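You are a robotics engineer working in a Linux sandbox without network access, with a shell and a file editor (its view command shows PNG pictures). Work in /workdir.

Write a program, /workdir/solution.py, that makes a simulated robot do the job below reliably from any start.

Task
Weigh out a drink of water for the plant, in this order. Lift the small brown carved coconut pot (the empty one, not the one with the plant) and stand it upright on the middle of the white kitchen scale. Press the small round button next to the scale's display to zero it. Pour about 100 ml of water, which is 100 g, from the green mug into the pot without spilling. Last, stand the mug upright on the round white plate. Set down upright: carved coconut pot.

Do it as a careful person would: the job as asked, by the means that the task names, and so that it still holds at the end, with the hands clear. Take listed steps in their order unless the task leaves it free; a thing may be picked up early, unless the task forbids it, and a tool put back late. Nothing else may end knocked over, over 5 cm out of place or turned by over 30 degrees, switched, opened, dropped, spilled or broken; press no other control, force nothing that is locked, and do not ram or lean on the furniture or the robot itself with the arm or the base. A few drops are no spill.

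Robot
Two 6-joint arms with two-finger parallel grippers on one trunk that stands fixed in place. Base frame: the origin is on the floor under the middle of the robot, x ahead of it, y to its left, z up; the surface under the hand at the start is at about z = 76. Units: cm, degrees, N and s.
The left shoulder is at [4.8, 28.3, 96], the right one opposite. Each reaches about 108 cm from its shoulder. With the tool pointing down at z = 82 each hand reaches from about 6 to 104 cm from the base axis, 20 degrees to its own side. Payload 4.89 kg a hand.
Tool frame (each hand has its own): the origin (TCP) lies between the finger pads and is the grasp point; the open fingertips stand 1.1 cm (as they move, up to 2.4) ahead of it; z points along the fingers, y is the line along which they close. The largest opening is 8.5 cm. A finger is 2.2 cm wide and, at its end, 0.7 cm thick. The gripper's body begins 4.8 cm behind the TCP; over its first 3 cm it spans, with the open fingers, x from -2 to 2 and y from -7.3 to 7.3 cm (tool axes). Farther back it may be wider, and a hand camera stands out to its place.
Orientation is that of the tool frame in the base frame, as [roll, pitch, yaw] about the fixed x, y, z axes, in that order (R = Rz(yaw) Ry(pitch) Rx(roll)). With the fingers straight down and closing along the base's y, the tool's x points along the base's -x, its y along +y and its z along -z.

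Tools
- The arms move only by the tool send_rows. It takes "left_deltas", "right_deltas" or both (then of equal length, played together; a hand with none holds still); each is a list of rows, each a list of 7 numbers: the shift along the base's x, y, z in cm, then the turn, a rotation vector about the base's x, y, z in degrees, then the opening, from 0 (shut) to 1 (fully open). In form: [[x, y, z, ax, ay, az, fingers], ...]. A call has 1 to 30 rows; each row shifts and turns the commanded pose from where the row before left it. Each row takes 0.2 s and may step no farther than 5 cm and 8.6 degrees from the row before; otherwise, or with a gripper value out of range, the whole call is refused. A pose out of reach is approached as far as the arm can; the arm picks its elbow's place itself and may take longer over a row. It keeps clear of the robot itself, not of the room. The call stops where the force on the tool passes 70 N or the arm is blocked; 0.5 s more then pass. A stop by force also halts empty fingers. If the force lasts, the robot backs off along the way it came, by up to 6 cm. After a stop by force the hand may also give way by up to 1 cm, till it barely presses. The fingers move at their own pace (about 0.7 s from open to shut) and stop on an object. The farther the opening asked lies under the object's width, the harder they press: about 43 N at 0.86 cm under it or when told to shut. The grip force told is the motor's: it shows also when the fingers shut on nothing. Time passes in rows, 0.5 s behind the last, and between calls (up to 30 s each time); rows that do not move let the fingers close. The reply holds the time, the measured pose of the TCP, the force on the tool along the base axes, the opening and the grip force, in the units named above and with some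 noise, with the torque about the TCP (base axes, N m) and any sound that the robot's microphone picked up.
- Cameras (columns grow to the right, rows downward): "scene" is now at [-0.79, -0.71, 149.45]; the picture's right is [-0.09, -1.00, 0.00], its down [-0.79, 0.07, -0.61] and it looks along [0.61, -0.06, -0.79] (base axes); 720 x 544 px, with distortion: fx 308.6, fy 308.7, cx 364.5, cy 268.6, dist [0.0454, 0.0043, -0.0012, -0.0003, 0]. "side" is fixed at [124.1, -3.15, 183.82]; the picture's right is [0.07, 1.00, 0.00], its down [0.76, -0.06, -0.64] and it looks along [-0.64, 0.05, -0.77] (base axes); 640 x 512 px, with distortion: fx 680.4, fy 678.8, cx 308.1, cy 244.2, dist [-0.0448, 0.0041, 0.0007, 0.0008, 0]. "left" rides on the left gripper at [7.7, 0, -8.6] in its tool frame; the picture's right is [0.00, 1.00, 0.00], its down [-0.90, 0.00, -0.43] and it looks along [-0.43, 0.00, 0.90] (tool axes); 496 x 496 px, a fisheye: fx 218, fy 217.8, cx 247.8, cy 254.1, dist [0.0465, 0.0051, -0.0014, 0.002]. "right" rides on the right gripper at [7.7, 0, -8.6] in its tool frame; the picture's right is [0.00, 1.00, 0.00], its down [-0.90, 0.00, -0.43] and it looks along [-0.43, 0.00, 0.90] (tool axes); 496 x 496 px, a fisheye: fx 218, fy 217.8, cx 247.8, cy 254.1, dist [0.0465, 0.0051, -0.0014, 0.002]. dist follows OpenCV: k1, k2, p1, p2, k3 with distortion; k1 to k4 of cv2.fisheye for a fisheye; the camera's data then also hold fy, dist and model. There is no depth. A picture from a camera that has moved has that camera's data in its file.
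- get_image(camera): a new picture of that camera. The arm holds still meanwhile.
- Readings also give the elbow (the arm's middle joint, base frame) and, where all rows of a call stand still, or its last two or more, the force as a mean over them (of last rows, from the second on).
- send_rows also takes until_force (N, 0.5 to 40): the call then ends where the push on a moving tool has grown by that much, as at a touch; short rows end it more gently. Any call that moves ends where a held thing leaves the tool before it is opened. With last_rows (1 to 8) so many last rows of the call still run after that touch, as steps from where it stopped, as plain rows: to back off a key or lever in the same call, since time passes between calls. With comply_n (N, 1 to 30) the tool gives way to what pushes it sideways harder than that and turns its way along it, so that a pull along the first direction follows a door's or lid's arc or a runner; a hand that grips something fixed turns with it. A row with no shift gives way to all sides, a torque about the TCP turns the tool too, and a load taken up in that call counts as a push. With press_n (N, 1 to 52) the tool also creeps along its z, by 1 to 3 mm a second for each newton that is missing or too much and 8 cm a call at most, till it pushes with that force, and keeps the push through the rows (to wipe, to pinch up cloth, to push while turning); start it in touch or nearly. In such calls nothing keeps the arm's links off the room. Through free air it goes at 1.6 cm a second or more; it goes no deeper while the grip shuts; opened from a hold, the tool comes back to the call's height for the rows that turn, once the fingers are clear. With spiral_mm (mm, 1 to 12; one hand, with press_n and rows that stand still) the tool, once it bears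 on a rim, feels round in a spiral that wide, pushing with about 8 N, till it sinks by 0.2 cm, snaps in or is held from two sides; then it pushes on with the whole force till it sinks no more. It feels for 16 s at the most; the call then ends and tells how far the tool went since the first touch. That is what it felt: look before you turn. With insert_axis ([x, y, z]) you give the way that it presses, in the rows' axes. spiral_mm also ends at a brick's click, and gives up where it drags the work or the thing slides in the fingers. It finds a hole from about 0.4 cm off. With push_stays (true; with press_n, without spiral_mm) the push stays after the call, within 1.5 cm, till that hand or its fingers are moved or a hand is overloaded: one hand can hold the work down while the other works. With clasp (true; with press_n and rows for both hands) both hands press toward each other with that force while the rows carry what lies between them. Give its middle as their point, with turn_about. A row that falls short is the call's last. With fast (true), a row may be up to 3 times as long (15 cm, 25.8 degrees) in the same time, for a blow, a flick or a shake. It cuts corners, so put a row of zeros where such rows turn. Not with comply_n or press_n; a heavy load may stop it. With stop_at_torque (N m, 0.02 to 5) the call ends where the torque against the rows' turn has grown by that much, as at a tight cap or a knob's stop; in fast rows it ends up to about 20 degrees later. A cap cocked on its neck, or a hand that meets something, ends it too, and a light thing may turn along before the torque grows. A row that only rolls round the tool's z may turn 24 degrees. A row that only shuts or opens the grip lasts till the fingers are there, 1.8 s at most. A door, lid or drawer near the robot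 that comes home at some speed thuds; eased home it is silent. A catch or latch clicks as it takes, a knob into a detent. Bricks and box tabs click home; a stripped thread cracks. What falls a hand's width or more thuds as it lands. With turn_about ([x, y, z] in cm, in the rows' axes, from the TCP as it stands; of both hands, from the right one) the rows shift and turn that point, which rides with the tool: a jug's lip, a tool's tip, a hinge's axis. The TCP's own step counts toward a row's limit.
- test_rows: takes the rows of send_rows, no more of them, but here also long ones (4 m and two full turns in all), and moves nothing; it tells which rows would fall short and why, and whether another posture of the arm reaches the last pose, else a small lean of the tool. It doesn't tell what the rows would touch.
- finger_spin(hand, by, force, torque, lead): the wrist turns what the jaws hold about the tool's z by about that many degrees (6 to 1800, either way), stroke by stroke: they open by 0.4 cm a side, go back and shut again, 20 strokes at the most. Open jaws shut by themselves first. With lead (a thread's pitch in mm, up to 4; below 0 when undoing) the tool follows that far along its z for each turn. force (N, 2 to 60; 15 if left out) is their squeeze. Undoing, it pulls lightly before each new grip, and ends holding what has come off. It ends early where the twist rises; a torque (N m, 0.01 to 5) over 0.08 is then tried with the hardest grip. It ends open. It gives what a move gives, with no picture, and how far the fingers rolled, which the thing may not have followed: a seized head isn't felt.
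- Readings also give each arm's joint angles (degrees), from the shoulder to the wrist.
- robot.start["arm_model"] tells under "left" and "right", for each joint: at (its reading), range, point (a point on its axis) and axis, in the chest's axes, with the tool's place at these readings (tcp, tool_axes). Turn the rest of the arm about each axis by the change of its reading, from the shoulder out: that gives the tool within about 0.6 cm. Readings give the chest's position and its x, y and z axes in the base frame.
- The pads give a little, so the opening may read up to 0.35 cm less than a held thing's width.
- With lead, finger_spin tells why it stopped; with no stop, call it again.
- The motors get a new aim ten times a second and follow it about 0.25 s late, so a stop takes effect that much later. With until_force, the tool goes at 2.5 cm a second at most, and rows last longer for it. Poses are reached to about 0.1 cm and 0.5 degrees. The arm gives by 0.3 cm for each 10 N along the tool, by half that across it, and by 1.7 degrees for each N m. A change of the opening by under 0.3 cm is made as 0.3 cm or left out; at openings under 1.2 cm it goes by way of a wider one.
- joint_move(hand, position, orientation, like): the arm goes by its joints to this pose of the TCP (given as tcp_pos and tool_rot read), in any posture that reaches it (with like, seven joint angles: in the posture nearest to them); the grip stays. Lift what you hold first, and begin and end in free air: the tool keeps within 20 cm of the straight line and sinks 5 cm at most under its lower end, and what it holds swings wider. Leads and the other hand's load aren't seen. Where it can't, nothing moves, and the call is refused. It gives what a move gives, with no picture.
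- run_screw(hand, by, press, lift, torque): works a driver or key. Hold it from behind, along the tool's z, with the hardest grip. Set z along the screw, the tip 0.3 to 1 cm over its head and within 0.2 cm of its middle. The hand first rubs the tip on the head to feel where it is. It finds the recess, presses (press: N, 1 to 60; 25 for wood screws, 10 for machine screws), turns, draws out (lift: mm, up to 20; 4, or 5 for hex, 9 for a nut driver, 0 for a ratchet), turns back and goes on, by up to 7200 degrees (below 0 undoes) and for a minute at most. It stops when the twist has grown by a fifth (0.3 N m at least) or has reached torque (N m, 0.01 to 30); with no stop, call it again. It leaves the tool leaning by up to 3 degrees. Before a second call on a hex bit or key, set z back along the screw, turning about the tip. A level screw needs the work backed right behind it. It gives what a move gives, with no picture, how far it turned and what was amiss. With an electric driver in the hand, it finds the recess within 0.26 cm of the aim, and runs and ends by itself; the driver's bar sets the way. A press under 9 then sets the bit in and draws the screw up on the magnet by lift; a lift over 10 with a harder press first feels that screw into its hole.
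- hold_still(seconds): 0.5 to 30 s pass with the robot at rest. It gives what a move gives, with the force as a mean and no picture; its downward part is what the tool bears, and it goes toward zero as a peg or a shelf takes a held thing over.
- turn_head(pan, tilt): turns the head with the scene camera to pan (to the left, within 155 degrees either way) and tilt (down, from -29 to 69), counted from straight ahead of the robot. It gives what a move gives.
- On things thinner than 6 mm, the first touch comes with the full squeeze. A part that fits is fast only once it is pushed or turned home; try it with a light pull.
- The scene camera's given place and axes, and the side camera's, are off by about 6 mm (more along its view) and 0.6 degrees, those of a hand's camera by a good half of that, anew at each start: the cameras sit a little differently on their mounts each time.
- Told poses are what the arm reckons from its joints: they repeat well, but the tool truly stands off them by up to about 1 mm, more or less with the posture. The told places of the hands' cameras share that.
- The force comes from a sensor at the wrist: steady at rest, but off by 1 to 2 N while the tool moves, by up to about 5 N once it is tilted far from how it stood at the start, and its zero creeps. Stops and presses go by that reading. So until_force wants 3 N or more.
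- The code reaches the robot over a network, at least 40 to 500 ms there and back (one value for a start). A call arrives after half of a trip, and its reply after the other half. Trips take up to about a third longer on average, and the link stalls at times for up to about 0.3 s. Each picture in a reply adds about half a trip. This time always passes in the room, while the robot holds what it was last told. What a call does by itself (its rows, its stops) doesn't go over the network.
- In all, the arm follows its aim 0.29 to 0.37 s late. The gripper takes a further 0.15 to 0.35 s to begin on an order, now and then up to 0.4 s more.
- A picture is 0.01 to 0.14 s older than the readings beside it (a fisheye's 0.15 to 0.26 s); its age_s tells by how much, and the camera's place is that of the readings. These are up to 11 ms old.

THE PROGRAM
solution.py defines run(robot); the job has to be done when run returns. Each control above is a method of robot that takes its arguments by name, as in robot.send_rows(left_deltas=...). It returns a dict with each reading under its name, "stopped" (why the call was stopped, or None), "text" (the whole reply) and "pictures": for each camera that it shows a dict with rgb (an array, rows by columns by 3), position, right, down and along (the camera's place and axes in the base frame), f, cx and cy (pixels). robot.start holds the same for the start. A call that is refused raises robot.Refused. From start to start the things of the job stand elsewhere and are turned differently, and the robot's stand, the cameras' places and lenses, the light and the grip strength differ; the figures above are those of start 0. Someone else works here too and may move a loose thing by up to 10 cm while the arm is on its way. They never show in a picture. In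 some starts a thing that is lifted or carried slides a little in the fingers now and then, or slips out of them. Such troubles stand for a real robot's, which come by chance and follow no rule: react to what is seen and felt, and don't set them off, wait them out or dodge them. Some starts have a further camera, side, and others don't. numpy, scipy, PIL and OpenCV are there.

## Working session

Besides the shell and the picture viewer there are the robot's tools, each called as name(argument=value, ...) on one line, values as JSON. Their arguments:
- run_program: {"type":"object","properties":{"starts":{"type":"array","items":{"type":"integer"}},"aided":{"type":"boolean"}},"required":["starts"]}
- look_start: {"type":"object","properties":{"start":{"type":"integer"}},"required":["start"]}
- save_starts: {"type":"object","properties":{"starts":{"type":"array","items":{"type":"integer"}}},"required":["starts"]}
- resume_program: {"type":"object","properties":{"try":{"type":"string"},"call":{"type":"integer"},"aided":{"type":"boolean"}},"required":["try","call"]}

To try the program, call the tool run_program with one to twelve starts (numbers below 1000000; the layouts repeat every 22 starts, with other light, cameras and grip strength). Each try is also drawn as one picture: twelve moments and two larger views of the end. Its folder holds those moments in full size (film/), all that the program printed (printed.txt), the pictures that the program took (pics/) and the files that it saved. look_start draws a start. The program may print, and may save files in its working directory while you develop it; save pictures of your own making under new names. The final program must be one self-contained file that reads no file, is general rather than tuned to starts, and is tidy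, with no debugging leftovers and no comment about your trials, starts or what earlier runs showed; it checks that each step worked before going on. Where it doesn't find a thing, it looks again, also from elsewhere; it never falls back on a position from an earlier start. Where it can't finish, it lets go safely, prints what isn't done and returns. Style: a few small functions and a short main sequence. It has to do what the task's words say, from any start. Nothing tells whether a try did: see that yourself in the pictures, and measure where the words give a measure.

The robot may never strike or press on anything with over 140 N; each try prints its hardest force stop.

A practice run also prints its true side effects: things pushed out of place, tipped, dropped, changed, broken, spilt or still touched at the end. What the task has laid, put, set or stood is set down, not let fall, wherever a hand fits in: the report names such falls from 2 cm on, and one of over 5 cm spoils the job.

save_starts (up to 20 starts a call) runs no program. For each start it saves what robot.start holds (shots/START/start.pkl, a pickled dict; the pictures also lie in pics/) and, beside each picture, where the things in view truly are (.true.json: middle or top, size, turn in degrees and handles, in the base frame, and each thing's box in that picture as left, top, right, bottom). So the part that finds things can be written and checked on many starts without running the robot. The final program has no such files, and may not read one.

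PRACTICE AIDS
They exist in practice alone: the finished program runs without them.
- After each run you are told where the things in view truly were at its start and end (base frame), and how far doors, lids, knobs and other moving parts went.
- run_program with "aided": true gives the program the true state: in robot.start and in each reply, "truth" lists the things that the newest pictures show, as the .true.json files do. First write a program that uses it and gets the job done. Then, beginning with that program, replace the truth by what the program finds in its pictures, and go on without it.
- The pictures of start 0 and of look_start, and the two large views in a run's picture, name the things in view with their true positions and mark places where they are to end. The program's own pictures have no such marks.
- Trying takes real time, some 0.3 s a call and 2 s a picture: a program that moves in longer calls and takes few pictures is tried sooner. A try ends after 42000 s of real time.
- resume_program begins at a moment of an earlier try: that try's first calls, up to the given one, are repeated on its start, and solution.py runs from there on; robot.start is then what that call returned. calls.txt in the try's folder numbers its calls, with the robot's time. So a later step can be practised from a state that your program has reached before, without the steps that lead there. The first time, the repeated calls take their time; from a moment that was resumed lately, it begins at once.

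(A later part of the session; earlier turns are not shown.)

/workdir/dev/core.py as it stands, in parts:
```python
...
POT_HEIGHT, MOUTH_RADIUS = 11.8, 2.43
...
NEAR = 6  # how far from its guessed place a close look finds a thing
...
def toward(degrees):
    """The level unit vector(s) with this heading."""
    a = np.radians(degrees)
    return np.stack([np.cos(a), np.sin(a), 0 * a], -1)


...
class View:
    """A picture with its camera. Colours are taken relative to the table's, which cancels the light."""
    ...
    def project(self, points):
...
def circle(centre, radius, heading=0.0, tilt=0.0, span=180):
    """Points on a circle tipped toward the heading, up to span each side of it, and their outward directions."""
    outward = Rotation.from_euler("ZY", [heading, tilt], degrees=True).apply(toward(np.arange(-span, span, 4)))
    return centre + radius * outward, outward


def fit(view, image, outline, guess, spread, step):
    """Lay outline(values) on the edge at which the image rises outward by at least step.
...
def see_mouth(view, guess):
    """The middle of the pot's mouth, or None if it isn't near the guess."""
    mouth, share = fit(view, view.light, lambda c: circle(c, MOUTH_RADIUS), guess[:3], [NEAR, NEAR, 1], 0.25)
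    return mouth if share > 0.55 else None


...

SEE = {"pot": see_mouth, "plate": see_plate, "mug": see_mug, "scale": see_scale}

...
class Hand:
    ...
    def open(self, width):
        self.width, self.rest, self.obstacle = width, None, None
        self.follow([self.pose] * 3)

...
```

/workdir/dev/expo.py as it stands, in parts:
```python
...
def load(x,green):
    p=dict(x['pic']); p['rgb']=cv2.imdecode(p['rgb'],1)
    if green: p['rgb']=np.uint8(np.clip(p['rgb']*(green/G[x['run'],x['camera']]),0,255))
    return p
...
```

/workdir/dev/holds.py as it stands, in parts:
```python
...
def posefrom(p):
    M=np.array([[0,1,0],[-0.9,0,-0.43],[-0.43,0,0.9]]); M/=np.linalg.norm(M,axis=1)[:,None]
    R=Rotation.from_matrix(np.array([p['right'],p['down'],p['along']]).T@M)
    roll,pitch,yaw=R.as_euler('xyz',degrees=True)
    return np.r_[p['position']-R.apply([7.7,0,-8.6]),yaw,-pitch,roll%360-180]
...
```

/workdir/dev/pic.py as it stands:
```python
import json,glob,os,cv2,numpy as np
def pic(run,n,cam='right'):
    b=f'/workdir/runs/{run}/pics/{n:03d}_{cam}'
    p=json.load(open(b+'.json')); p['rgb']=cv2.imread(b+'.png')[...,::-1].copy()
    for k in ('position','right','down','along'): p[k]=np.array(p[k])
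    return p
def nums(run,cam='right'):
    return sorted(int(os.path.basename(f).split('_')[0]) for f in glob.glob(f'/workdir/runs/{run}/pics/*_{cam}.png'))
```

View /tmp/ends.png

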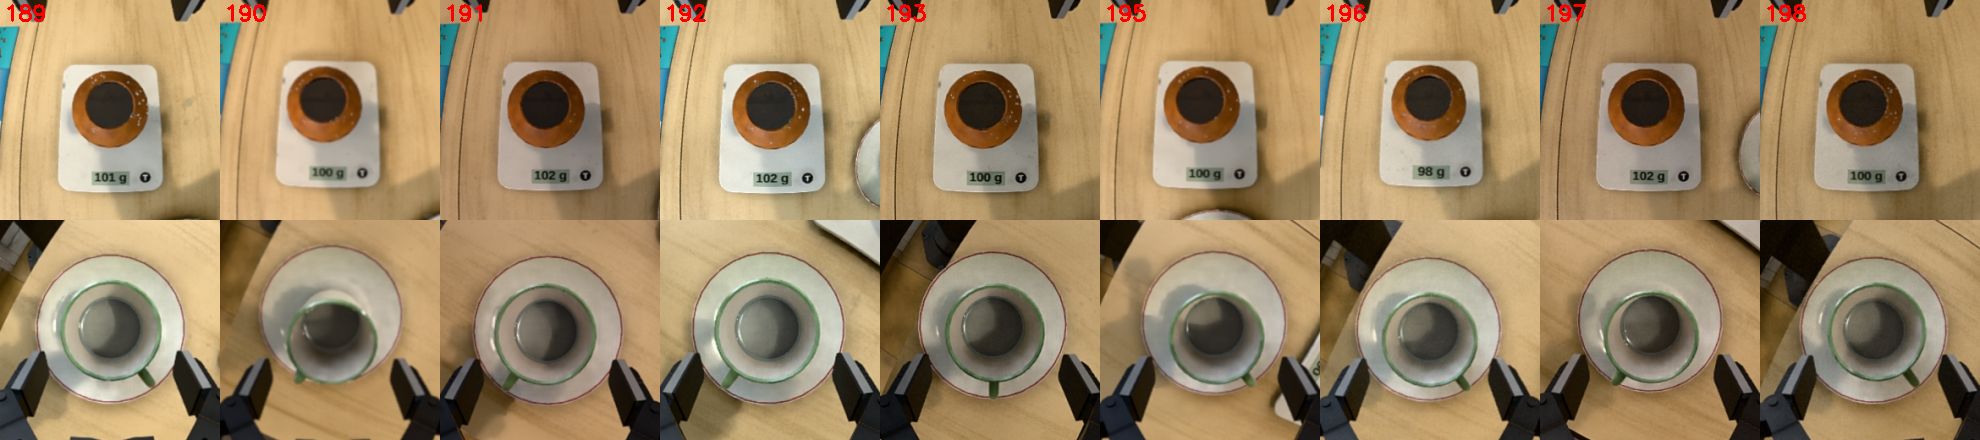

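View /tmp/x.png

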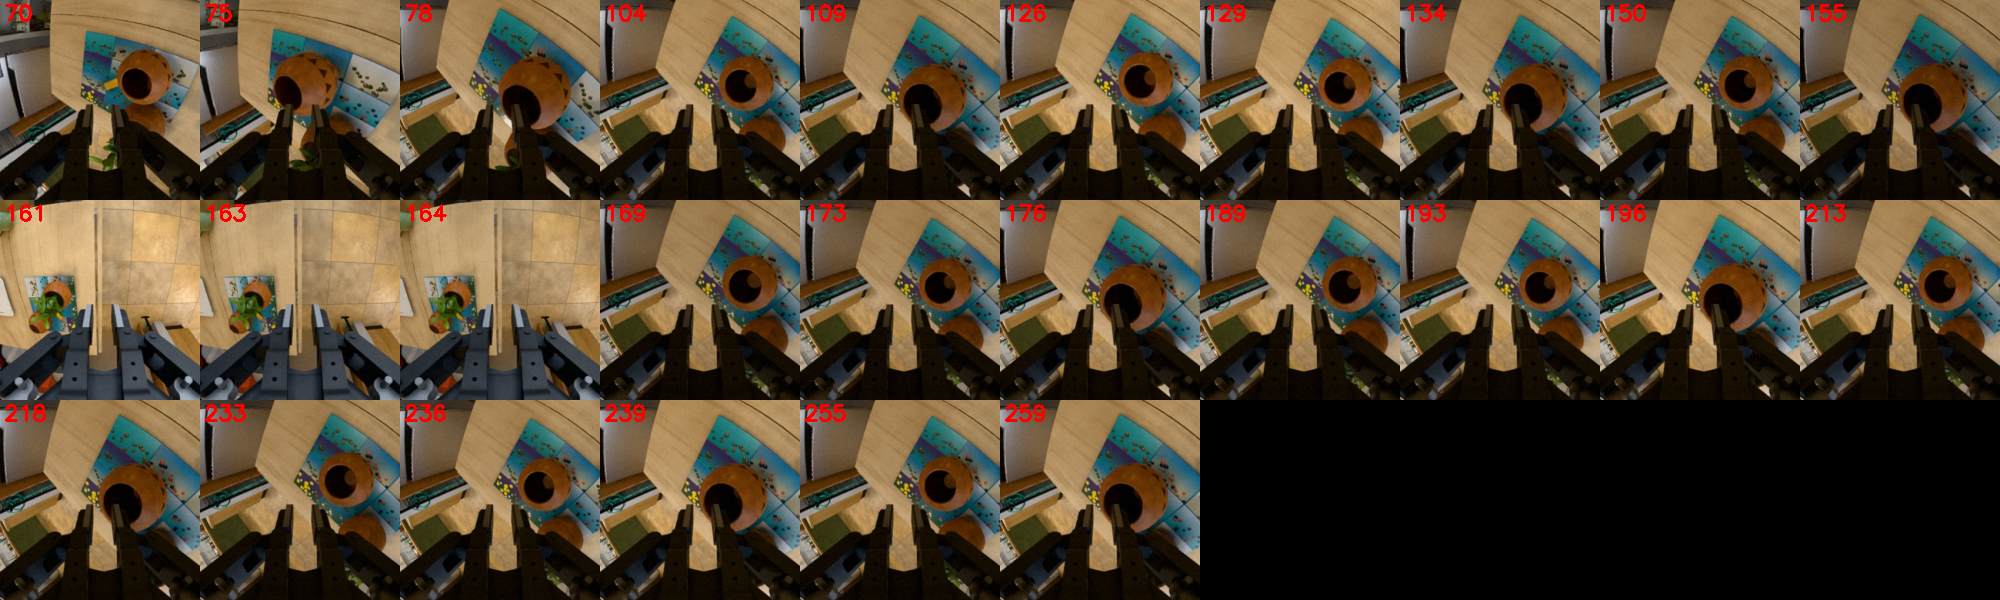

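View /workdir/runs/050_start194/film.png

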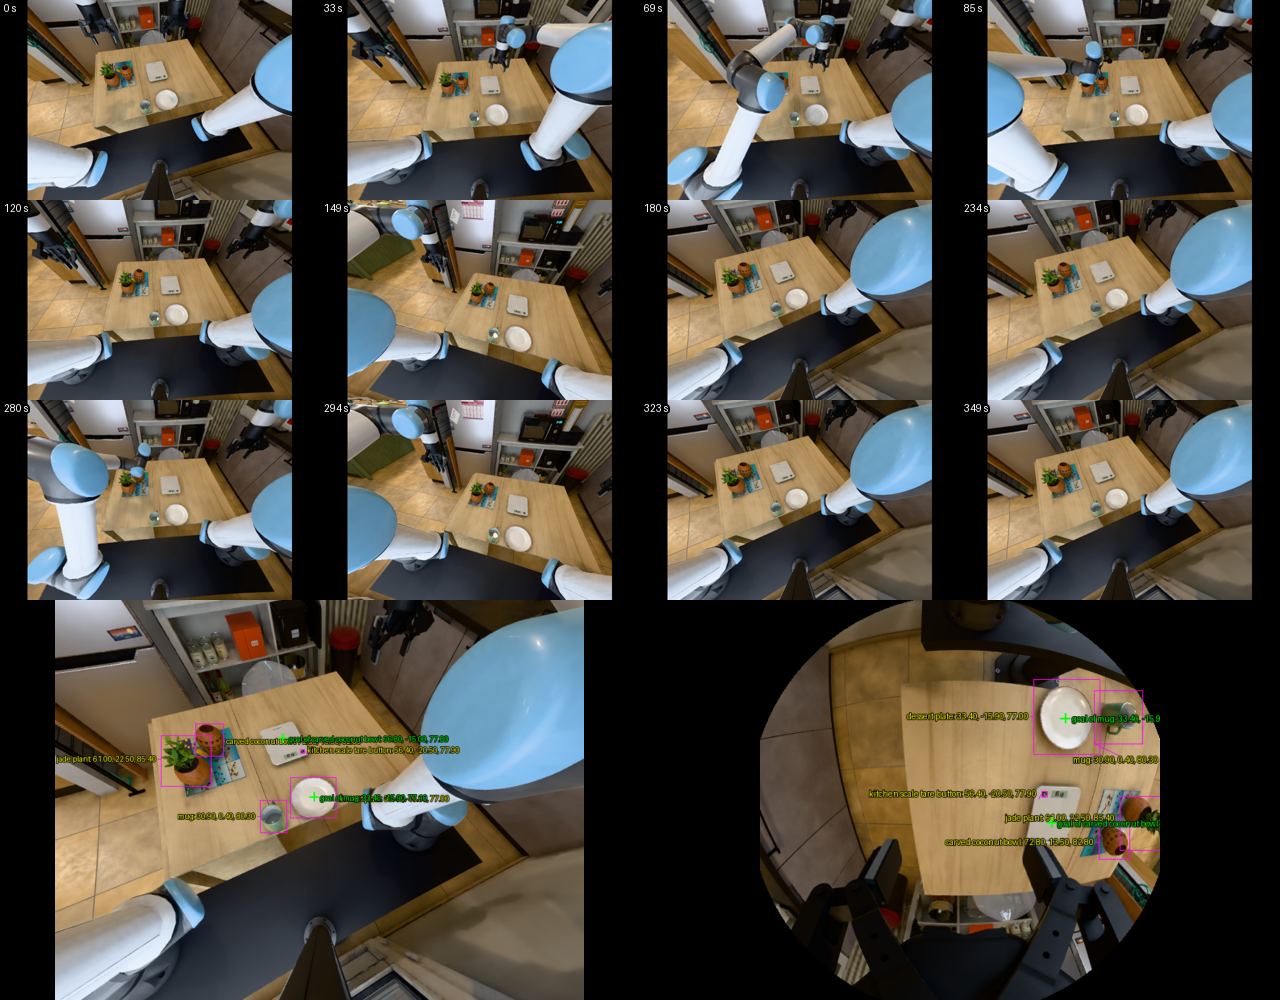

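```bash
cd /workdir/dev; python3 - <<'E'
from core import *
from pic import *
from holds import posefrom
import core
np.set_printoptions(suppress=True,precision=2)
r='050_start194'; ims=[]
def one(n,g):
    p=pic(r,n,'left'); v=View(p)
    m,sh=fit(v,v.light,lambda c:circle(c,MOUTH_RADIUS),np.array(g,float),[NEAR,NEAR,1],0.25)
    def tilted(c):
        R=Rotation.from_rotvec([c[3],c[4],0],degrees=True); o=R.apply(toward(np.arange(-180,180,4))); return c[:3]+MOUTH_RADIUS*o,o
    m2,sh2=fit(v,v.light,tilted,np.r_[g,0,0].astype(float),[NEAR,NEAR,1,10,10],0.25)
    print(n,posefrom(p),m,round(sh,2),'| tilted',m2,round(sh2,2))
    im=p['rgb'][...,::-1].copy(); im=cv2.resize(im,None,fx=2,fy=2)
    for pts,c in ((circle(m,MOUTH_RADIUS)[0],(0,255,0)),(tilted(m2)[0],(255,255,0))):
        for q in v.project(pts)[::2]: cv2.circle(im,tuple(np.int32(2*q+1)),1,c,-1)
    im=im[280:800,330:850].copy(); cv2.putText(im,str(n),(4,20),0,0.7,(0,0,255),2); ims.append(im)
    return m
g=one(70,[63.5,10.5,88.6]); g=one(75,g); g=one(78,g)
g=one(104,[72,13.5,88.6]); one(109,g); g=one(129,g); one(134,g); one(176,g)
cv2.imwrite('/tmp/y.png',np.vstack([np.hstack(ims[:4]),np.hstack(ims[4:])]))
E
```

```text
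70 [ 62.64  10.52  98.53 -80.37  -0.12  35.91] [63.56 10.33 87.96] 1.0 | tilted [63.52 10.26 88.12 -1.89  0.79] 1.0
75 [ 63.32  10.28  92.22 -77.79   0.33  36.14] [68.61 11.45 87.81] 0.88 | tilted [68.57 11.4  87.86 -0.17  0.65] 0.88
78 [ 68.33  11.23  92.07 -60.2    0.07  35.98] [68.54 11.31 87.99] 0.74 | tilted [68.53 11.24 88.15  1.11  3.28] 0.84
104 [ 72.66  12.52  98.57 -60.25   0.12  36.17] [72.85 11.96 88.97] 0.71 | tilted [72.94 12.22 88.4   9.45  4.73] 0.99
109 [ 72.75  11.86  93.16 -59.8    0.23  35.68] [72.95 12.04 88.62] 0.48 | tilted [72.97 12.13 88.46  9.59  4.88] 0.82
129 [ 72.76  12.04  98.91 -59.74   0.02  35.77] [72.87 11.93 89.  ] 0.71 | tilted [72.94 12.22 88.43  9.49  4.06] 0.98
134 [ 72.7   11.9   93.15 -60.25   0.16  36.28] [72.93 11.96 88.61] 0.42 | tilted [72.96 12.09 88.49 10.44  6.54] 0.83
176 [ 72.7   11.8   93.33 -60.3    0.33  35.87] [72.95 11.98 88.63] 0.44 | tilted [72.98 12.15 88.42 10.6   4.92] 0.83
```

View /tmp/y.png

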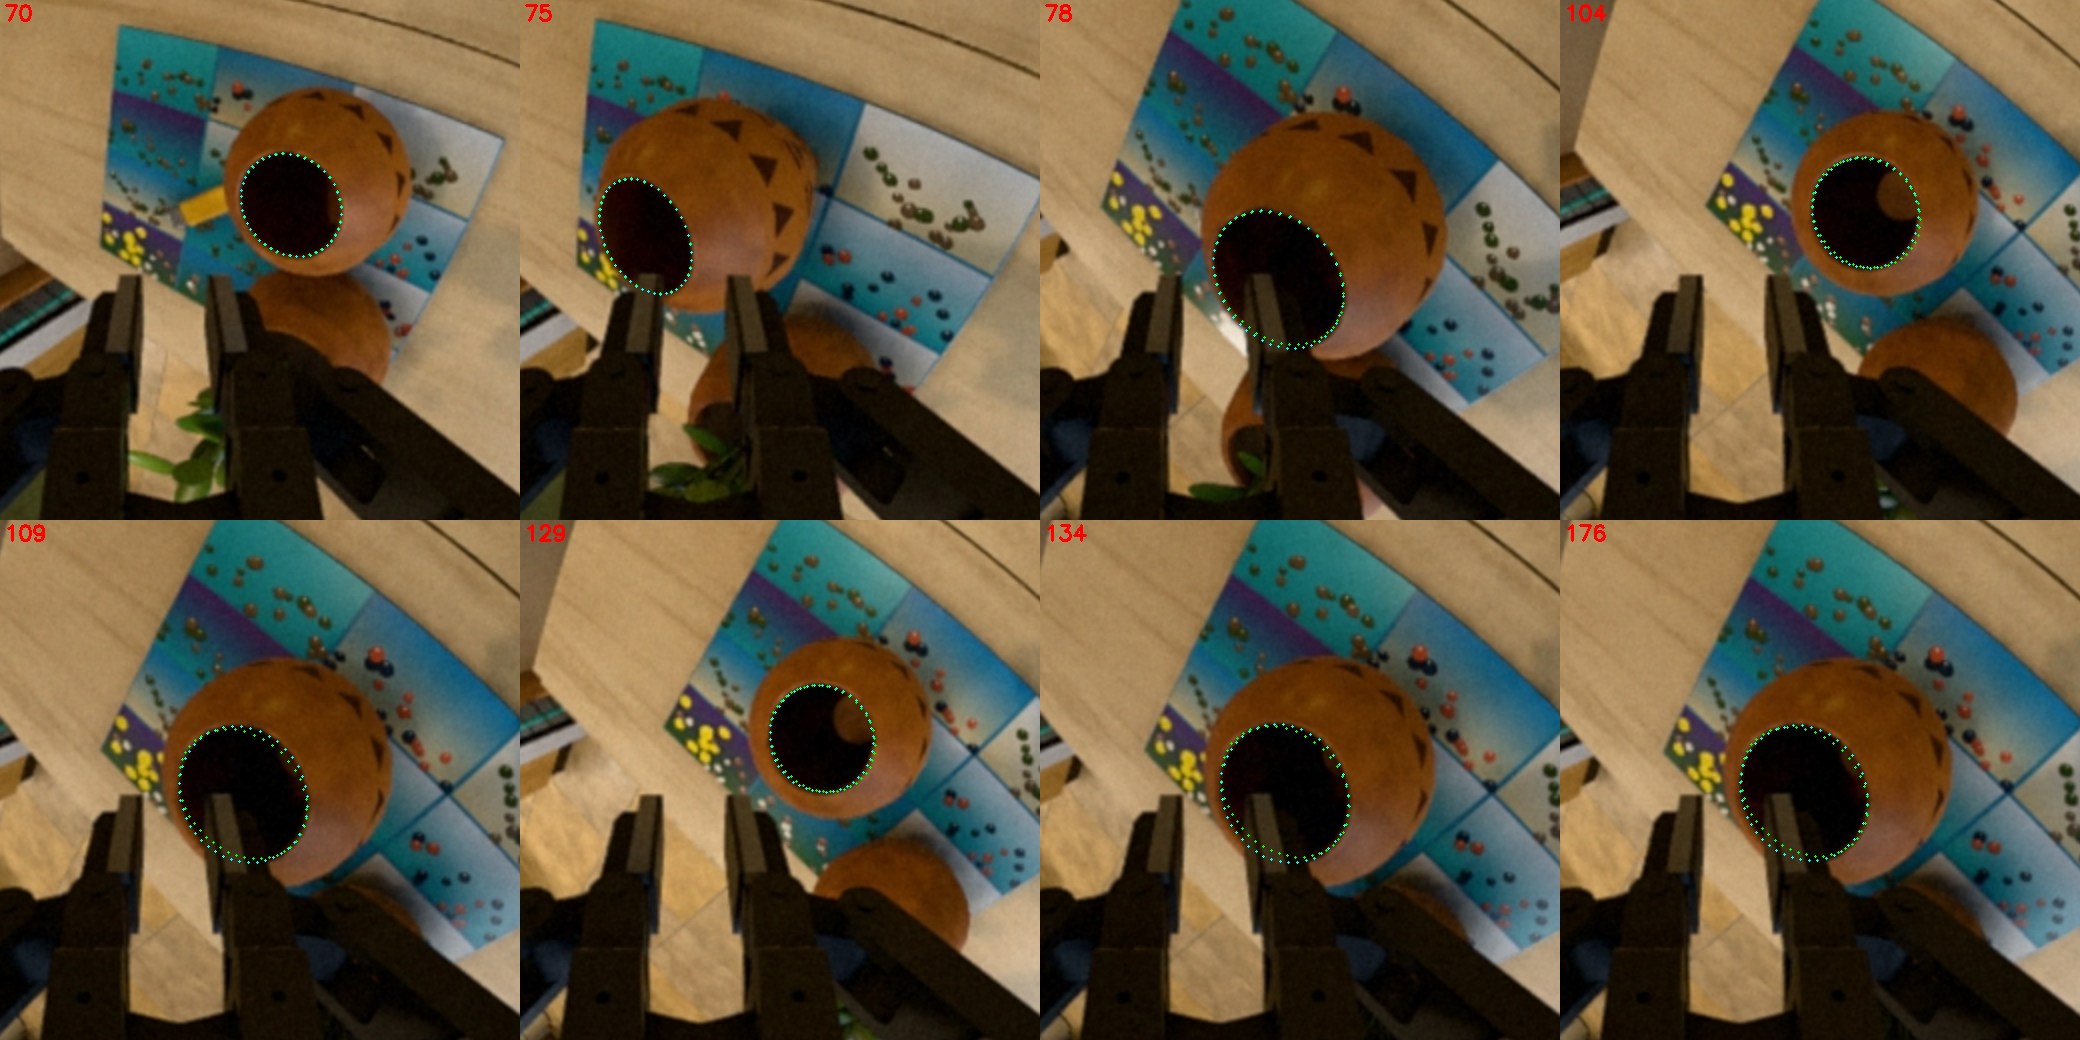

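```bash
cd /workdir/dev; cp core.py core_v10.py; python3 - <<'E'
s=open('core.py').read()
def rep(a,b,n=1):
    global s
    assert s.count(a)==n,(a,s.count(a)); s=s.replace(a,b)
rep('''    """The middle of the pot's mouth, or None if it isn't near the guess."""
    mouth, share = fit(view, view.light, lambda c: circle(c, MOUTH_RADIUS), guess[:3], [NEAR, NEAR, 1], 0.25)
    return mouth if share > 0.55 else None
''','''    """The middle of the upright pot's mouth, or None if it isn't near the guess."""
    mouth, share = fit(view, view.light, lambda c: circle(c, MOUTH_RADIUS), guess[:3], [NEAR, NEAR, 1], 0.25)
    return mouth if share > 0.55 else None


def see_pot(view, guess):
    """The middle of the pot's mouth, also if the pot leans a little, or None."""
    def leaning(c):
        outward = Rotation.from_euler("xy", c[3:], degrees=True).apply(toward(np.arange(0, 360, 4)))
        return c[:3] + MOUTH_RADIUS * outward, outward

    if (mouth := see_mouth(view, guess)) is not None:
        return mouth
    mouth, share = fit(view, view.light, leaning, np.r_[guess[:3], 0, 0], [NEAR, NEAR, 1, 10, 10], 0.25)
    return mouth[:3] if share > 0.7 else None
''')
rep('SEE = {"pot": see_mouth,','SEE = {"pot": see_pot,')
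open('core.py','w').write(s)
E
awk 'length>120' core.py; cp core.py ../solution.py; python3 - <<'E'
from core import *
from pic import *
np.set_printoptions(suppress=True,precision=2)
r='050_start194'
for n in (104,109,129,134,150,155,176,196,218,239,259): print(n,see_pot(View(pic(r,n,'left')),np.array([72.9,11.95,89.])))
# a pot that lies on its side must not pass
for r in ('034_start163',):
    for n in nums(r,'left')[-10:]: print(r,n,see_pot(View(pic(r,n,'left')),np.array([65,3,88.])))
E
python3 holds.py /tmp/h.pkl 050_start195 050_start197 050_start190 >/dev/null; python3 - <<'E'
import pickle
for r,o in pickle.load(open('/tmp/h.pkl','rb')).items():
    print(r,' '.join(f"{n}:z{p[2]:.0f}L{p[4]:.0f}:{h[1]:.0f}/{h[0][2]:.1f}" if h else f'{n}:-' for n,p,h in o))
E
```

```text
104 [72.85 11.92 89.03]
109 [72.97 12.13 88.46]
129 [72.87 11.93 89.  ]
134 [72.95 12.09 88.49]
150 [72.87 12.   88.92]
155 [72.93 12.08 88.46]
176 [72.97 12.13 88.44]
196 [72.96 12.14 88.44]
218 [72.98 12.15 88.39]
239 [72.95 12.14 88.44]
259 [72.97 12.16 88.39]
034_start163 72 None
034_start163 75 None
034_start163 96 None
034_start163 108 None
034_start163 119 None
034_start163 130 None
034_start163 141 None
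034_start163 152 None
034_start163 163 None
034_start163 174 None
050_start195 148:z82L25:27/2.9 152:z85L26:26/0.1 167:- 174:- 180:- 186:z87L25:18/-2.6 194:z82L25:27/3.0 197:z85L26:27/2.9 200:z85L26:27/2.9 204:z85L26:26/3.0 207:z85L26:26/3.0 210:z85L26:25/3.0 213:z85L26:26/2.9 216:z85L26:26/3.0 220:z85L26:26/3.0 224:z96L25:24/2.8 227:z96L25:24/2.8 230:z96L25:24/2.8 233:z96L25:24/2.8 236:z98L-6:24/2.8 238:z98L-6:24/2.8 242:z96L25:25/2.8 244:z96L25:25/2.8 248:z96L25:25/2.8 251:z96L25:25/2.8 253:z96L25:25/2.8 256:z98L-6:24/2.8 258:z98L-6:24/2.8 263:z96L25:23/2.7 265:z96L25:23/2.6 268:z96L25:23/2.7 273:z85L22:22/2.7 277:z85L22:18/2.4 280:z85L22:18/2.4 282:z85L22:18/2.4 288:- 296:-
050_start197 149:z82L25:26/3.0 153:z85L25:17/-0.2 168:- 175:- 181:- 186:z87L25:20/-2.2 194:z82L25:26/3.0 197:z85L25:26/3.0 201:z85L26:26/3.0 204:z85L26:26/3.0 207:z85L26:26/3.0 210:z85L26:26/3.0 214:z85L26:26/3.0 217:z85L26:26/3.0 221:z96L25:21/2.7 224:z96L25:21/2.8 228:z96L25:21/2.8 230:z96L25:20/2.8 233:z98L-10:21/2.7 235:z98L-10:20/2.8 239:z96L25:22/2.7 242:z96L25:22/2.7 245:z96L25:22/2.7 248:z96L25:18/2.5 250:z96L25:18/2.5 253:z98L-12:18/2.5 255:z98L-12:18/2.5 260:z96L26:19/2.5 262:z96L26:19/2.5 265:z96L26:18/2.5 270:z86L18:17/2.2 274:z86L16:16/2.2 277:z86L16:16/2.2 279:z86L16:16/2.2 284:- 292:-
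050_start190 154:z82L25:25/2.5 157:z85L25:25/2.5 160:z85L25:25/2.5 164:z85L25:24/2.5 167:z85L25:24/2.5 170:z85L25:24/2.5 174:z85L25:24/2.5 177:z85L25:24/2.5 180:z85L25:25/2.5 185:z96L25:25/2.5 188:z96L25:25/2.5 191:z96L25:25/2.5 193:z96L25:25/2.5 197:z97L-5:25/2.5 199:z97L-5:25/2.5 203:z96L25:21/2.4 205:z96L25:21/2.4 209:z96L25:16/2.2 212:z96L25:16/2.2 214:z96L25:16/2.2 217:z98L-13:16/2.2 219:z98L-13:16/2.2 224:z96L25:17/2.2 226:z96L25:16/2.2 229:z96L25:16/2.2 232:z96L25:16/2.2 234:z96L25:16/2.2 238:z98L-13:16/2.2 240:z98L-13:16/2.2 244:z96L25:17/2.2 246:z96L25:16/2.2 250:z96L25:16/2.2 255:z85L17:17/2.2 258:z85L16:9/1.9 262:z85L17:9/1.9 264:z85L17:9/1.9 270:- 278:-
```

resume_program(try="050_start194", call=75)

```text
start 194: the program ran to its end; ended at 494 s after 253 calls; force stops 0; side effects: none; picture: runs/051_start194/film.png
truly, at the start (base frame, cm): carved coconut bowl middle [63.8, 10.2, 82.3], turned 180.0 degrees; kitchen scale pan top [66.8, -15.0, 77.8], turned -90.0 degrees; kitchen scale tare button middle [56.4, -20.5, 77.9], slid to -0.0 (shut 0.0, open 0.2); mug middle [30.9, 0.4, 80.3], turned -18.0 degrees; dessert plate middle [33.4, -15.9, 77.0], turned 94.0 degrees; jade plant middle [61.0, 22.5, 85.4], turned 180.0 degrees; kitchen scale middle [65.0, -15.0, 76.9], turned -90.0 degrees; glass table mat middle [70.0, 17.3, 76.2], turned 180.0 degrees; lighter middle [73.6, 18.5, 76.9], turned -138.0 degrees
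truly, at the end (base frame, cm): carved coconut bowl middle [66.8, -14.2, 83.7], turned -178.0 degrees; kitchen scale pan top [66.8, -15.0, 77.8], turned -90.0 degrees; kitchen scale tare button middle [56.4, -20.5, 77.9], slid to -0.0 (shut 0.0, open 0.2); mug middle [33.4, -17.3, 81.1], turned -88.0 degrees; dessert plate middle [33.4, -15.9, 77.0], turned 94.0 degrees; jade plant middle [61.0, 22.5, 85.4], turned 180.0 degrees
truly, parts that move: kitchen scale tare button slides from 0 (shut) to 2 (open) mm: -0 at the start, -0 to 1.1 on the way, -0 at the end
Done: the pot holds 102 g of water.
```

run_program(starts=[199,200,201,202,203,204,205,206,207,208,209,210])

```text
start 199: the program ran to its end; ended at 415 s after 261 calls; force stops 0; side effects: none; picture: runs/052_start199/film.png
truly, at the start (base frame, cm): carved coconut bowl middle [63.8, 15.2, 82.3], turned 180.0 degrees; kitchen scale pan top [66.8, -10.0, 77.8], turned -90.0 degrees; kitchen scale tare button middle [56.4, -15.5, 77.9], slid to -0.0 (shut 0.0, open 0.2); mug middle [48.8, 7.3, 80.3], turned 78.0 degrees; dessert plate middle [38.8, -12.6, 77.0], turned -131.0 degrees; jade plant middle [61.0, 27.5, 85.4], turned 180.0 degrees
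truly, at the end (base frame, cm): carved coconut bowl middle [66.8, -9.6, 83.7], turned -172.0 degrees; kitchen scale pan top [66.8, -10.0, 77.8], turned -90.0 degrees; kitchen scale tare button middle [56.4, -15.5, 77.9], slid to -0.0 (shut 0.0, open 0.2); mug middle [40.2, -13.3, 81.1], turned -24.0 degrees; dessert plate middle [38.8, -12.6, 77.0], turned -131.0 degrees; jade plant middle [61.0, 27.5, 85.4], turned 180.0 degrees
truly, parts that move: kitchen scale tare button slides from 0 (shut) to 2 (open) mm: -0 at the start, -0 to 1.5 on the way, -0 at the end
Done: the pot holds 92 g of water.

start 200: the program ran to its end; ended at 354 s after 233 calls; force stops 0; side effects: none; picture: runs/052_start200/film.png
truly, at the start (base frame, cm): carved coconut bowl middle [58.8, 20.2, 82.3], turned -180.0 degrees; kitchen scale pan top [61.8, -5.0, 77.8], turned -90.0 degrees; kitchen scale tare button middle [51.4, -10.5, 77.9], slid to -0.0 (shut 0.0, open 0.2); mug middle [33.2, 11.4, 80.3], turned 4.0 degrees; dessert plate middle [41.6, -25.7, 77.0], turned -180.0 degrees; jade plant middle [56.0, 32.5, 85.4], turned -180.0 degrees; kitchen scale middle [60.0, -5.0, 76.9], turned -90.0 degrees; glass table mat middle [65.0, 27.3, 76.2], turned -180.0 degrees; lighter middle [68.6, 28.5, 76.9], turned -138.0 degrees
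truly, at the end (base frame, cm): carved coconut bowl middle [62.0, -4.7, 83.7], turned -171.0 degrees; kitchen scale pan top [61.8, -5.0, 77.8], turned -90.0 degrees; kitchen scale tare button middle [51.4, -10.5, 77.9], slid to -0.0 (shut 0.0, open 0.2); mug middle [42.4, -26.8, 81.1], turned -55.0 degrees; dessert plate middle [41.6, -25.7, 77.0], turned -180.0 degrees; jade plant middle [56.0, 32.5, 85.4], turned -180.0 degrees
truly, parts that move: kitchen scale tare button slides from 0 (shut) to 2 (open) mm: -0 at the start, -0 to 1 on the way, -0 at the end
Done: the pot holds 100 g of water.

start 201: the program ran to its end; ended at 378 s after 216 calls; force stops 0; side effects: none; picture: runs/052_start201/film.png
truly, at the start (base frame, cm): carved coconut bowl middle [63.8, 15.2, 82.3], turned 180.0 degrees; kitchen scale pan top [66.8, -10.0, 77.8], turned -90.0 degrees; kitchen scale tare button middle [56.4, -15.5, 77.9], slid to -0.0 (shut 0.0, open 0.2); mug middle [42.5, -10.7, 80.3], turned -165.0 degrees; dessert plate middle [36.4, -32.1, 77.0], turned 178.0 degrees; jade plant middle [61.0, 27.5, 85.4], turned 180.0 degrees; glass table mat middle [70.0, 22.3, 76.2], turned 180.0 degrees; lighter middle [73.6, 23.5, 76.9], turned -138.0 degrees
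truly, at the end (base frame, cm): carved coconut bowl middle [66.9, -9.7, 83.7], turned -179.0 degrees; kitchen scale pan top [66.8, -10.0, 77.8], turned -90.0 degrees; kitchen scale tare button middle [56.4, -15.5, 77.9], slid to -0.0 (shut 0.0, open 0.2); mug middle [37.7, -32.6, 81.1], turned -24.0 degrees; dessert plate middle [36.4, -32.1, 77.0], turned 178.0 degrees; jade plant middle [61.0, 27.5, 85.4], turned 180.0 degrees
truly, parts that move: kitchen scale tare button slides from 0 (shut) to 2 (open) mm: -0 at the start, -0 to 1.2 on the way, -0 at the end
Done: the pot holds 101 g of water.

start 202: the program ran to its end; ended at 352 s after 233 calls; force stops 0; side effects: none; picture: runs/052_start202/film.png
truly, at the start (base frame, cm): carved coconut bowl middle [58.8, 20.2, 82.3], turned 180.0 degrees; kitchen scale pan top [61.8, -5.0, 77.8], turned -90.0 degrees; kitchen scale tare button middle [51.4, -10.5, 77.9], slid to -0.0 (shut 0.0, open 0.2); mug middle [30.0, 8.8, 80.3], turned -46.0 degrees; dessert plate middle [35.4, -34.0, 77.0], turned -88.0 degrees; jade plant middle [56.0, 32.5, 85.4], turned 180.0 degrees; glass table mat middle [65.0, 27.3, 76.2], turned 180.0 degrees; lighter middle [68.6, 28.5, 76.9], turned -138.0 degrees
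truly, at the end (base frame, cm): carved coconut bowl middle [61.9, -4.8, 83.7], turned -175.0 degrees; kitchen scale pan top [61.8, -5.0, 77.8], turned -90.0 degrees; kitchen scale tare button middle [51.4, -10.5, 77.9], slid to -0.0 (shut 0.0, open 0.2); mug middle [35.2, -35.5, 81.1], turned -96.0 degrees; dessert plate middle [35.4, -34.0, 77.0], turned -88.0 degrees; jade plant middle [56.0, 32.5, 85.4], turned 180.0 degrees
truly, parts that move: kitchen scale tare button slides from 0 (shut) to 2 (open) mm: -0 at the start, -0 to 1.6 on the way, -0 at the end
Done: the pot holds 101 g of water.

start 203: the program ran to its end; ended at 357 s after 225 calls; force stops 0; side effects: none; picture: runs/052_start203/film.png
truly, at the start (base frame, cm): carved coconut bowl middle [63.8, 10.2, 82.3], turned -180.0 degrees; kitchen scale pan top [66.8, -15.0, 77.8], turned -90.0 degrees; kitchen scale tare button middle [56.4, -20.5, 77.9], slid to -0.0 (shut 0.0, open 0.2); mug middle [40.6, 1.4, 80.3], turned -50.0 degrees; dessert plate middle [35.0, -26.7, 77.0], turned 35.0 degrees; jade plant middle [61.0, 22.5, 85.4], turned -180.0 degrees
truly, at the end (base frame, cm): carved coconut bowl middle [67.0, -14.4, 83.7], turned -173.0 degrees; kitchen scale pan top [66.8, -15.0, 77.8], turned -90.0 degrees; kitchen scale tare button middle [56.4, -20.5, 77.9], slid to -0.0 (shut 0.0, open 0.2); mug middle [34.8, -28.1, 81.1], turned -96.0 degrees; dessert plate middle [35.0, -26.7, 77.0], turned 35.0 degrees; jade plant middle [61.0, 22.5, 85.4], turned -180.0 degrees
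truly, parts that move: kitchen scale tare button slides from 0 (shut) to 2 (open) mm: -0 at the start, -0 to 1.5 on the way, -0 at the end
Done: the pot holds 93 g of water.

start 204: the program ran to its end; ended at 362 s after 231 calls; force stops 0; side effects: none; picture: runs/052_start204/film.png
truly, at the start (base frame, cm): carved coconut bowl middle [63.8, 10.2, 82.3], turned -180.0 degrees; kitchen scale pan top [66.8, -15.0, 77.8], turned -90.0 degrees; kitchen scale tare button middle [56.4, -20.5, 77.9], slid to -0.0 (shut 0.0, open 0.2); mug middle [40.4, -16.9, 80.3], turned 26.0 degrees; dessert plate middle [47.8, -37.6, 77.0], turned -73.0 degrees; jade plant middle [61.0, 22.5, 85.4], turned -180.0 degrees; glass table mat middle [70.0, 17.3, 76.2], turned -180.0 degrees; lighter middle [73.6, 18.5, 76.9], turned -138.0 degrees; kitchen scale middle [65.0, -15.0, 76.9], turned -90.0 degrees
truly, at the end (base frame, cm): carved coconut bowl middle [66.9, -14.7, 83.7], turned -171.0 degrees; kitchen scale pan top [66.8, -15.0, 77.8], turned -90.0 degrees; kitchen scale tare button middle [56.4, -20.5, 77.9], slid to -0.0 (shut 0.0, open 0.2); mug middle [49.1, -38.2, 81.1], turned -24.0 degrees; dessert plate middle [47.8, -37.6, 77.0], turned -73.0 degrees; jade plant middle [61.0, 22.5, 85.4], turned -180.0 degrees
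truly, parts that move: kitchen scale tare button slides from 0 (shut) to 2 (open) mm: -0 at the start, -0 to 1.5 on the way, -0 at the end
Done: the pot holds 102 g of water.

start 205: the program ran to its end; ended at 507 s after 295 calls; force stops 0; side effects: none; picture: runs/052_start205/film.png
truly, at the start (base frame, cm): carved coconut bowl middle [63.8, 15.2, 82.3], turned 180.0 degrees; kitchen scale pan top [66.8, -10.0, 77.8], turned -90.0 degrees; kitchen scale tare button middle [56.4, -15.5, 77.9], slid to -0.0 (shut 0.0, open 0.2); mug middle [31.1, 3.0, 80.3], turned -166.0 degrees; dessert plate middle [39.8, -20.8, 77.0], turned 54.0 degrees; jade plant middle [61.0, 27.5, 85.4], turned 180.0 degrees; kitchen scale middle [65.0, -10.0, 76.9], turned -90.0 degrees; glass table mat middle [70.0, 22.3, 76.2], turned 180.0 degrees; lighter middle [73.6, 23.5, 76.9], turned -138.0 degrees
truly, at the end (base frame, cm): carved coconut bowl middle [67.0, -10.1, 83.7], turned 169.0 degrees; kitchen scale pan top [66.8, -10.0, 77.8], turned -90.0 degrees; kitchen scale tare button middle [56.4, -15.5, 77.9], slid to -0.0 (shut 0.0, open 0.2); mug middle [39.6, -22.3, 81.1], turned -96.0 degrees; dessert plate middle [39.8, -20.8, 77.0], turned 54.0 degrees; jade plant middle [61.0, 27.5, 85.4], turned 180.0 degrees
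truly, parts that move: kitchen scale tare button slides from 0 (shut) to 2 (open) mm: -0 at the start, -0 to 1.1 on the way, -0 at the end
What the left hand held has slipped out of it.
Done: the pot holds 96 g of water.

start 206: the program ran to its end; ended at 379 s after 219 calls; force stops 0; side effects: none; picture: runs/052_start206/film.png
truly, at the start (base frame, cm): carved coconut bowl middle [63.8, 15.2, 82.3], turned -180.0 degrees; kitchen scale pan top [66.8, -10.0, 77.8], turned -90.0 degrees; kitchen scale tare button middle [56.4, -15.5, 77.9], slid to -0.0 (shut 0.0, open 0.2); mug middle [44.3, 2.5, 80.3], turned 172.0 degrees; dessert plate middle [50.4, -38.8, 77.0], turned 14.0 degrees; jade plant middle [61.0, 27.5, 85.4], turned -180.0 degrees
truly, at the end (base frame, cm): carved coconut bowl middle [66.9, -9.9, 83.7], turned -171.0 degrees; kitchen scale pan top [66.8, -10.0, 77.8], turned -90.0 degrees; kitchen scale tare button middle [56.4, -15.5, 77.9], slid to -0.0 (shut 0.0, open 0.2); mug middle [51.8, -39.4, 81.1], turned -23.0 degrees; dessert plate middle [50.4, -38.8, 77.0], turned 14.0 degrees; jade plant middle [61.0, 27.5, 85.4], turned -180.0 degrees
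truly, parts that move: kitchen scale tare button slides from 0 (shut) to 2 (open) mm: -0 at the start, -0 to 1 on the way, -0 at the end
Done: the pot holds 99 g of water.

start 207: the program ran to its end; ended at 471 s after 349 calls; force stops 0; side effects: none; picture: runs/052_start207/film.png
truly, at the start (base frame, cm): carved coconut bowl middle [63.8, 20.2, 82.3], turned 180.0 degrees; kitchen scale pan top [66.8, -5.0, 77.8], turned -90.0 degrees; kitchen scale tare button middle [56.4, -10.5, 77.9], slid to -0.0 (shut 0.0, open 0.2); mug middle [42.8, 8.6, 80.3], turned -10.0 degrees; dessert plate middle [53.7, -24.8, 77.0], turned -177.0 degrees; jade plant middle [61.0, 32.5, 85.4], turned 180.0 degrees
truly, at the end (base frame, cm): carved coconut bowl middle [66.9, -4.9, 83.7], turned -156.0 degrees; kitchen scale pan top [66.8, -5.0, 77.8], turned -90.0 degrees; kitchen scale tare button middle [56.4, -10.5, 77.9], slid to -0.0 (shut 0.0, open 0.2); mug middle [53.5, -26.4, 81.1], turned -97.0 degrees; dessert plate middle [53.7, -24.9, 77.0], turned -177.0 degrees; jade plant middle [61.0, 32.5, 85.4], turned 180.0 degrees
truly, parts that move: kitchen scale tare button slides from 0 (shut) to 2 (open) mm: -0 at the start, -0 to 1.1 on the way, -0 at the end
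Done: the pot holds 96 g of water.

start 208: the program ran to its end; ended at 331 s after 220 calls; force stops 0; side effects: none; picture: runs/052_start208/film.png
truly, at the start (base frame, cm): carved coconut bowl middle [63.8, 15.2, 82.3], turned 180.0 degrees; kitchen scale pan top [66.8, -10.0, 77.8], turned -90.0 degrees; kitchen scale tare button middle [56.4, -15.5, 77.9], slid to -0.0 (shut 0.0, open 0.2); mug middle [46.2, 4.2, 80.3], turned 95.0 degrees; dessert plate middle [54.3, -37.1, 77.0], turned -58.0 degrees; jade plant middle [61.0, 27.5, 85.4], turned 180.0 degrees; glass table mat middle [70.0, 22.3, 76.2], turned 180.0 degrees; lighter middle [73.6, 23.5, 76.9], turned -138.0 degrees
truly, at the end (base frame, cm): carved coconut bowl middle [66.7, -9.6, 83.7], turned 180.0 degrees; kitchen scale pan top [66.8, -10.0, 77.8], turned -90.0 degrees; kitchen scale tare button middle [56.4, -15.5, 77.9], slid to -0.0 (shut 0.0, open 0.2); mug middle [55.6, -37.7, 81.1], turned -21.0 degrees; dessert plate middle [54.3, -37.1, 77.0], turned -58.0 degrees; jade plant middle [61.0, 27.5, 85.4], turned 180.0 degrees
truly, parts that move: kitchen scale tare button slides from 0 (shut) to 2 (open) mm: -0 at the start, -0 to 1.5 on the way, -0 at the end
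Done: the pot holds 101 g of water.

start 209: the program ran to its end; ended at 402 s after 254 calls; force stops 0; side effects: none; picture: runs/052_start209/film.png
truly, at the start (base frame, cm): carved coconut bowl middle [63.8, 20.2, 82.3], turned 180.0 degrees; kitchen scale pan top [66.8, -5.0, 77.8], turned -90.0 degrees; kitchen scale tare button middle [56.4, -10.5, 77.9], slid to -0.0 (shut 0.0, open 0.2); mug middle [31.6, 9.7, 80.3], turned 93.0 degrees; dessert plate middle [38.0, -22.2, 77.0], turned 27.0 degrees; jade plant middle [61.0, 32.5, 85.4], turned 180.0 degrees
truly, at the end (base frame, cm): carved coconut bowl middle [67.2, -5.0, 83.7], turned -179.0 degrees; kitchen scale pan top [66.8, -5.0, 77.8], turned -90.0 degrees; kitchen scale tare button middle [56.4, -10.5, 77.9], slid to -0.0 (shut 0.0, open 0.2); mug middle [39.3, -22.8, 81.1], turned -24.0 degrees; dessert plate middle [38.0, -22.2, 77.0], turned 27.0 degrees; jade plant middle [61.0, 32.5, 85.4], turned 180.0 degrees
truly, parts that move: kitchen scale tare button slides from 0 (shut) to 2 (open) mm: -0 at the start, -0 to 1.1 on the way, -0 at the end
Done: the pot holds 101 g of water.

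start 210: the program ran to its end; ended at 306 s after 222 calls; force stops 0; side effects: none; picture: runs/052_start210/film.png
truly, at the start (base frame, cm): carved coconut bowl middle [63.8, 15.2, 82.3], turned 180.0 degrees; kitchen scale pan top [66.8, -10.0, 77.8], turned -90.0 degrees; kitchen scale tare button middle [56.4, -15.5, 77.9], slid to -0.0 (shut 0.0, open 0.2); mug middle [30.8, -3.6, 80.3], turned 177.0 degrees; dessert plate middle [54.0, -37.9, 77.0], turned 55.0 degrees; jade plant middle [61.0, 27.5, 85.4], turned 180.0 degrees
truly, at the end (base frame, cm): carved coconut bowl middle [67.0, -9.8, 83.7], turned -167.0 degrees; kitchen scale pan top [66.8, -10.0, 77.8], turned -90.0 degrees; kitchen scale tare button middle [56.4, -15.5, 77.9], slid to -0.0 (shut 0.0, open 0.2); mug middle [55.3, -38.4, 81.1], turned -23.0 degrees; dessert plate middle [54.0, -37.9, 77.0], turned 55.0 degrees; jade plant middle [61.0, 27.5, 85.4], turned 180.0 degrees
truly, parts that move: kitchen scale tare button slides from 0 (shut) to 2 (open) mm: -0 at the start, -0 to 1.4 on the way, -0 at the end
Done: the pot holds 101 g of water.
```

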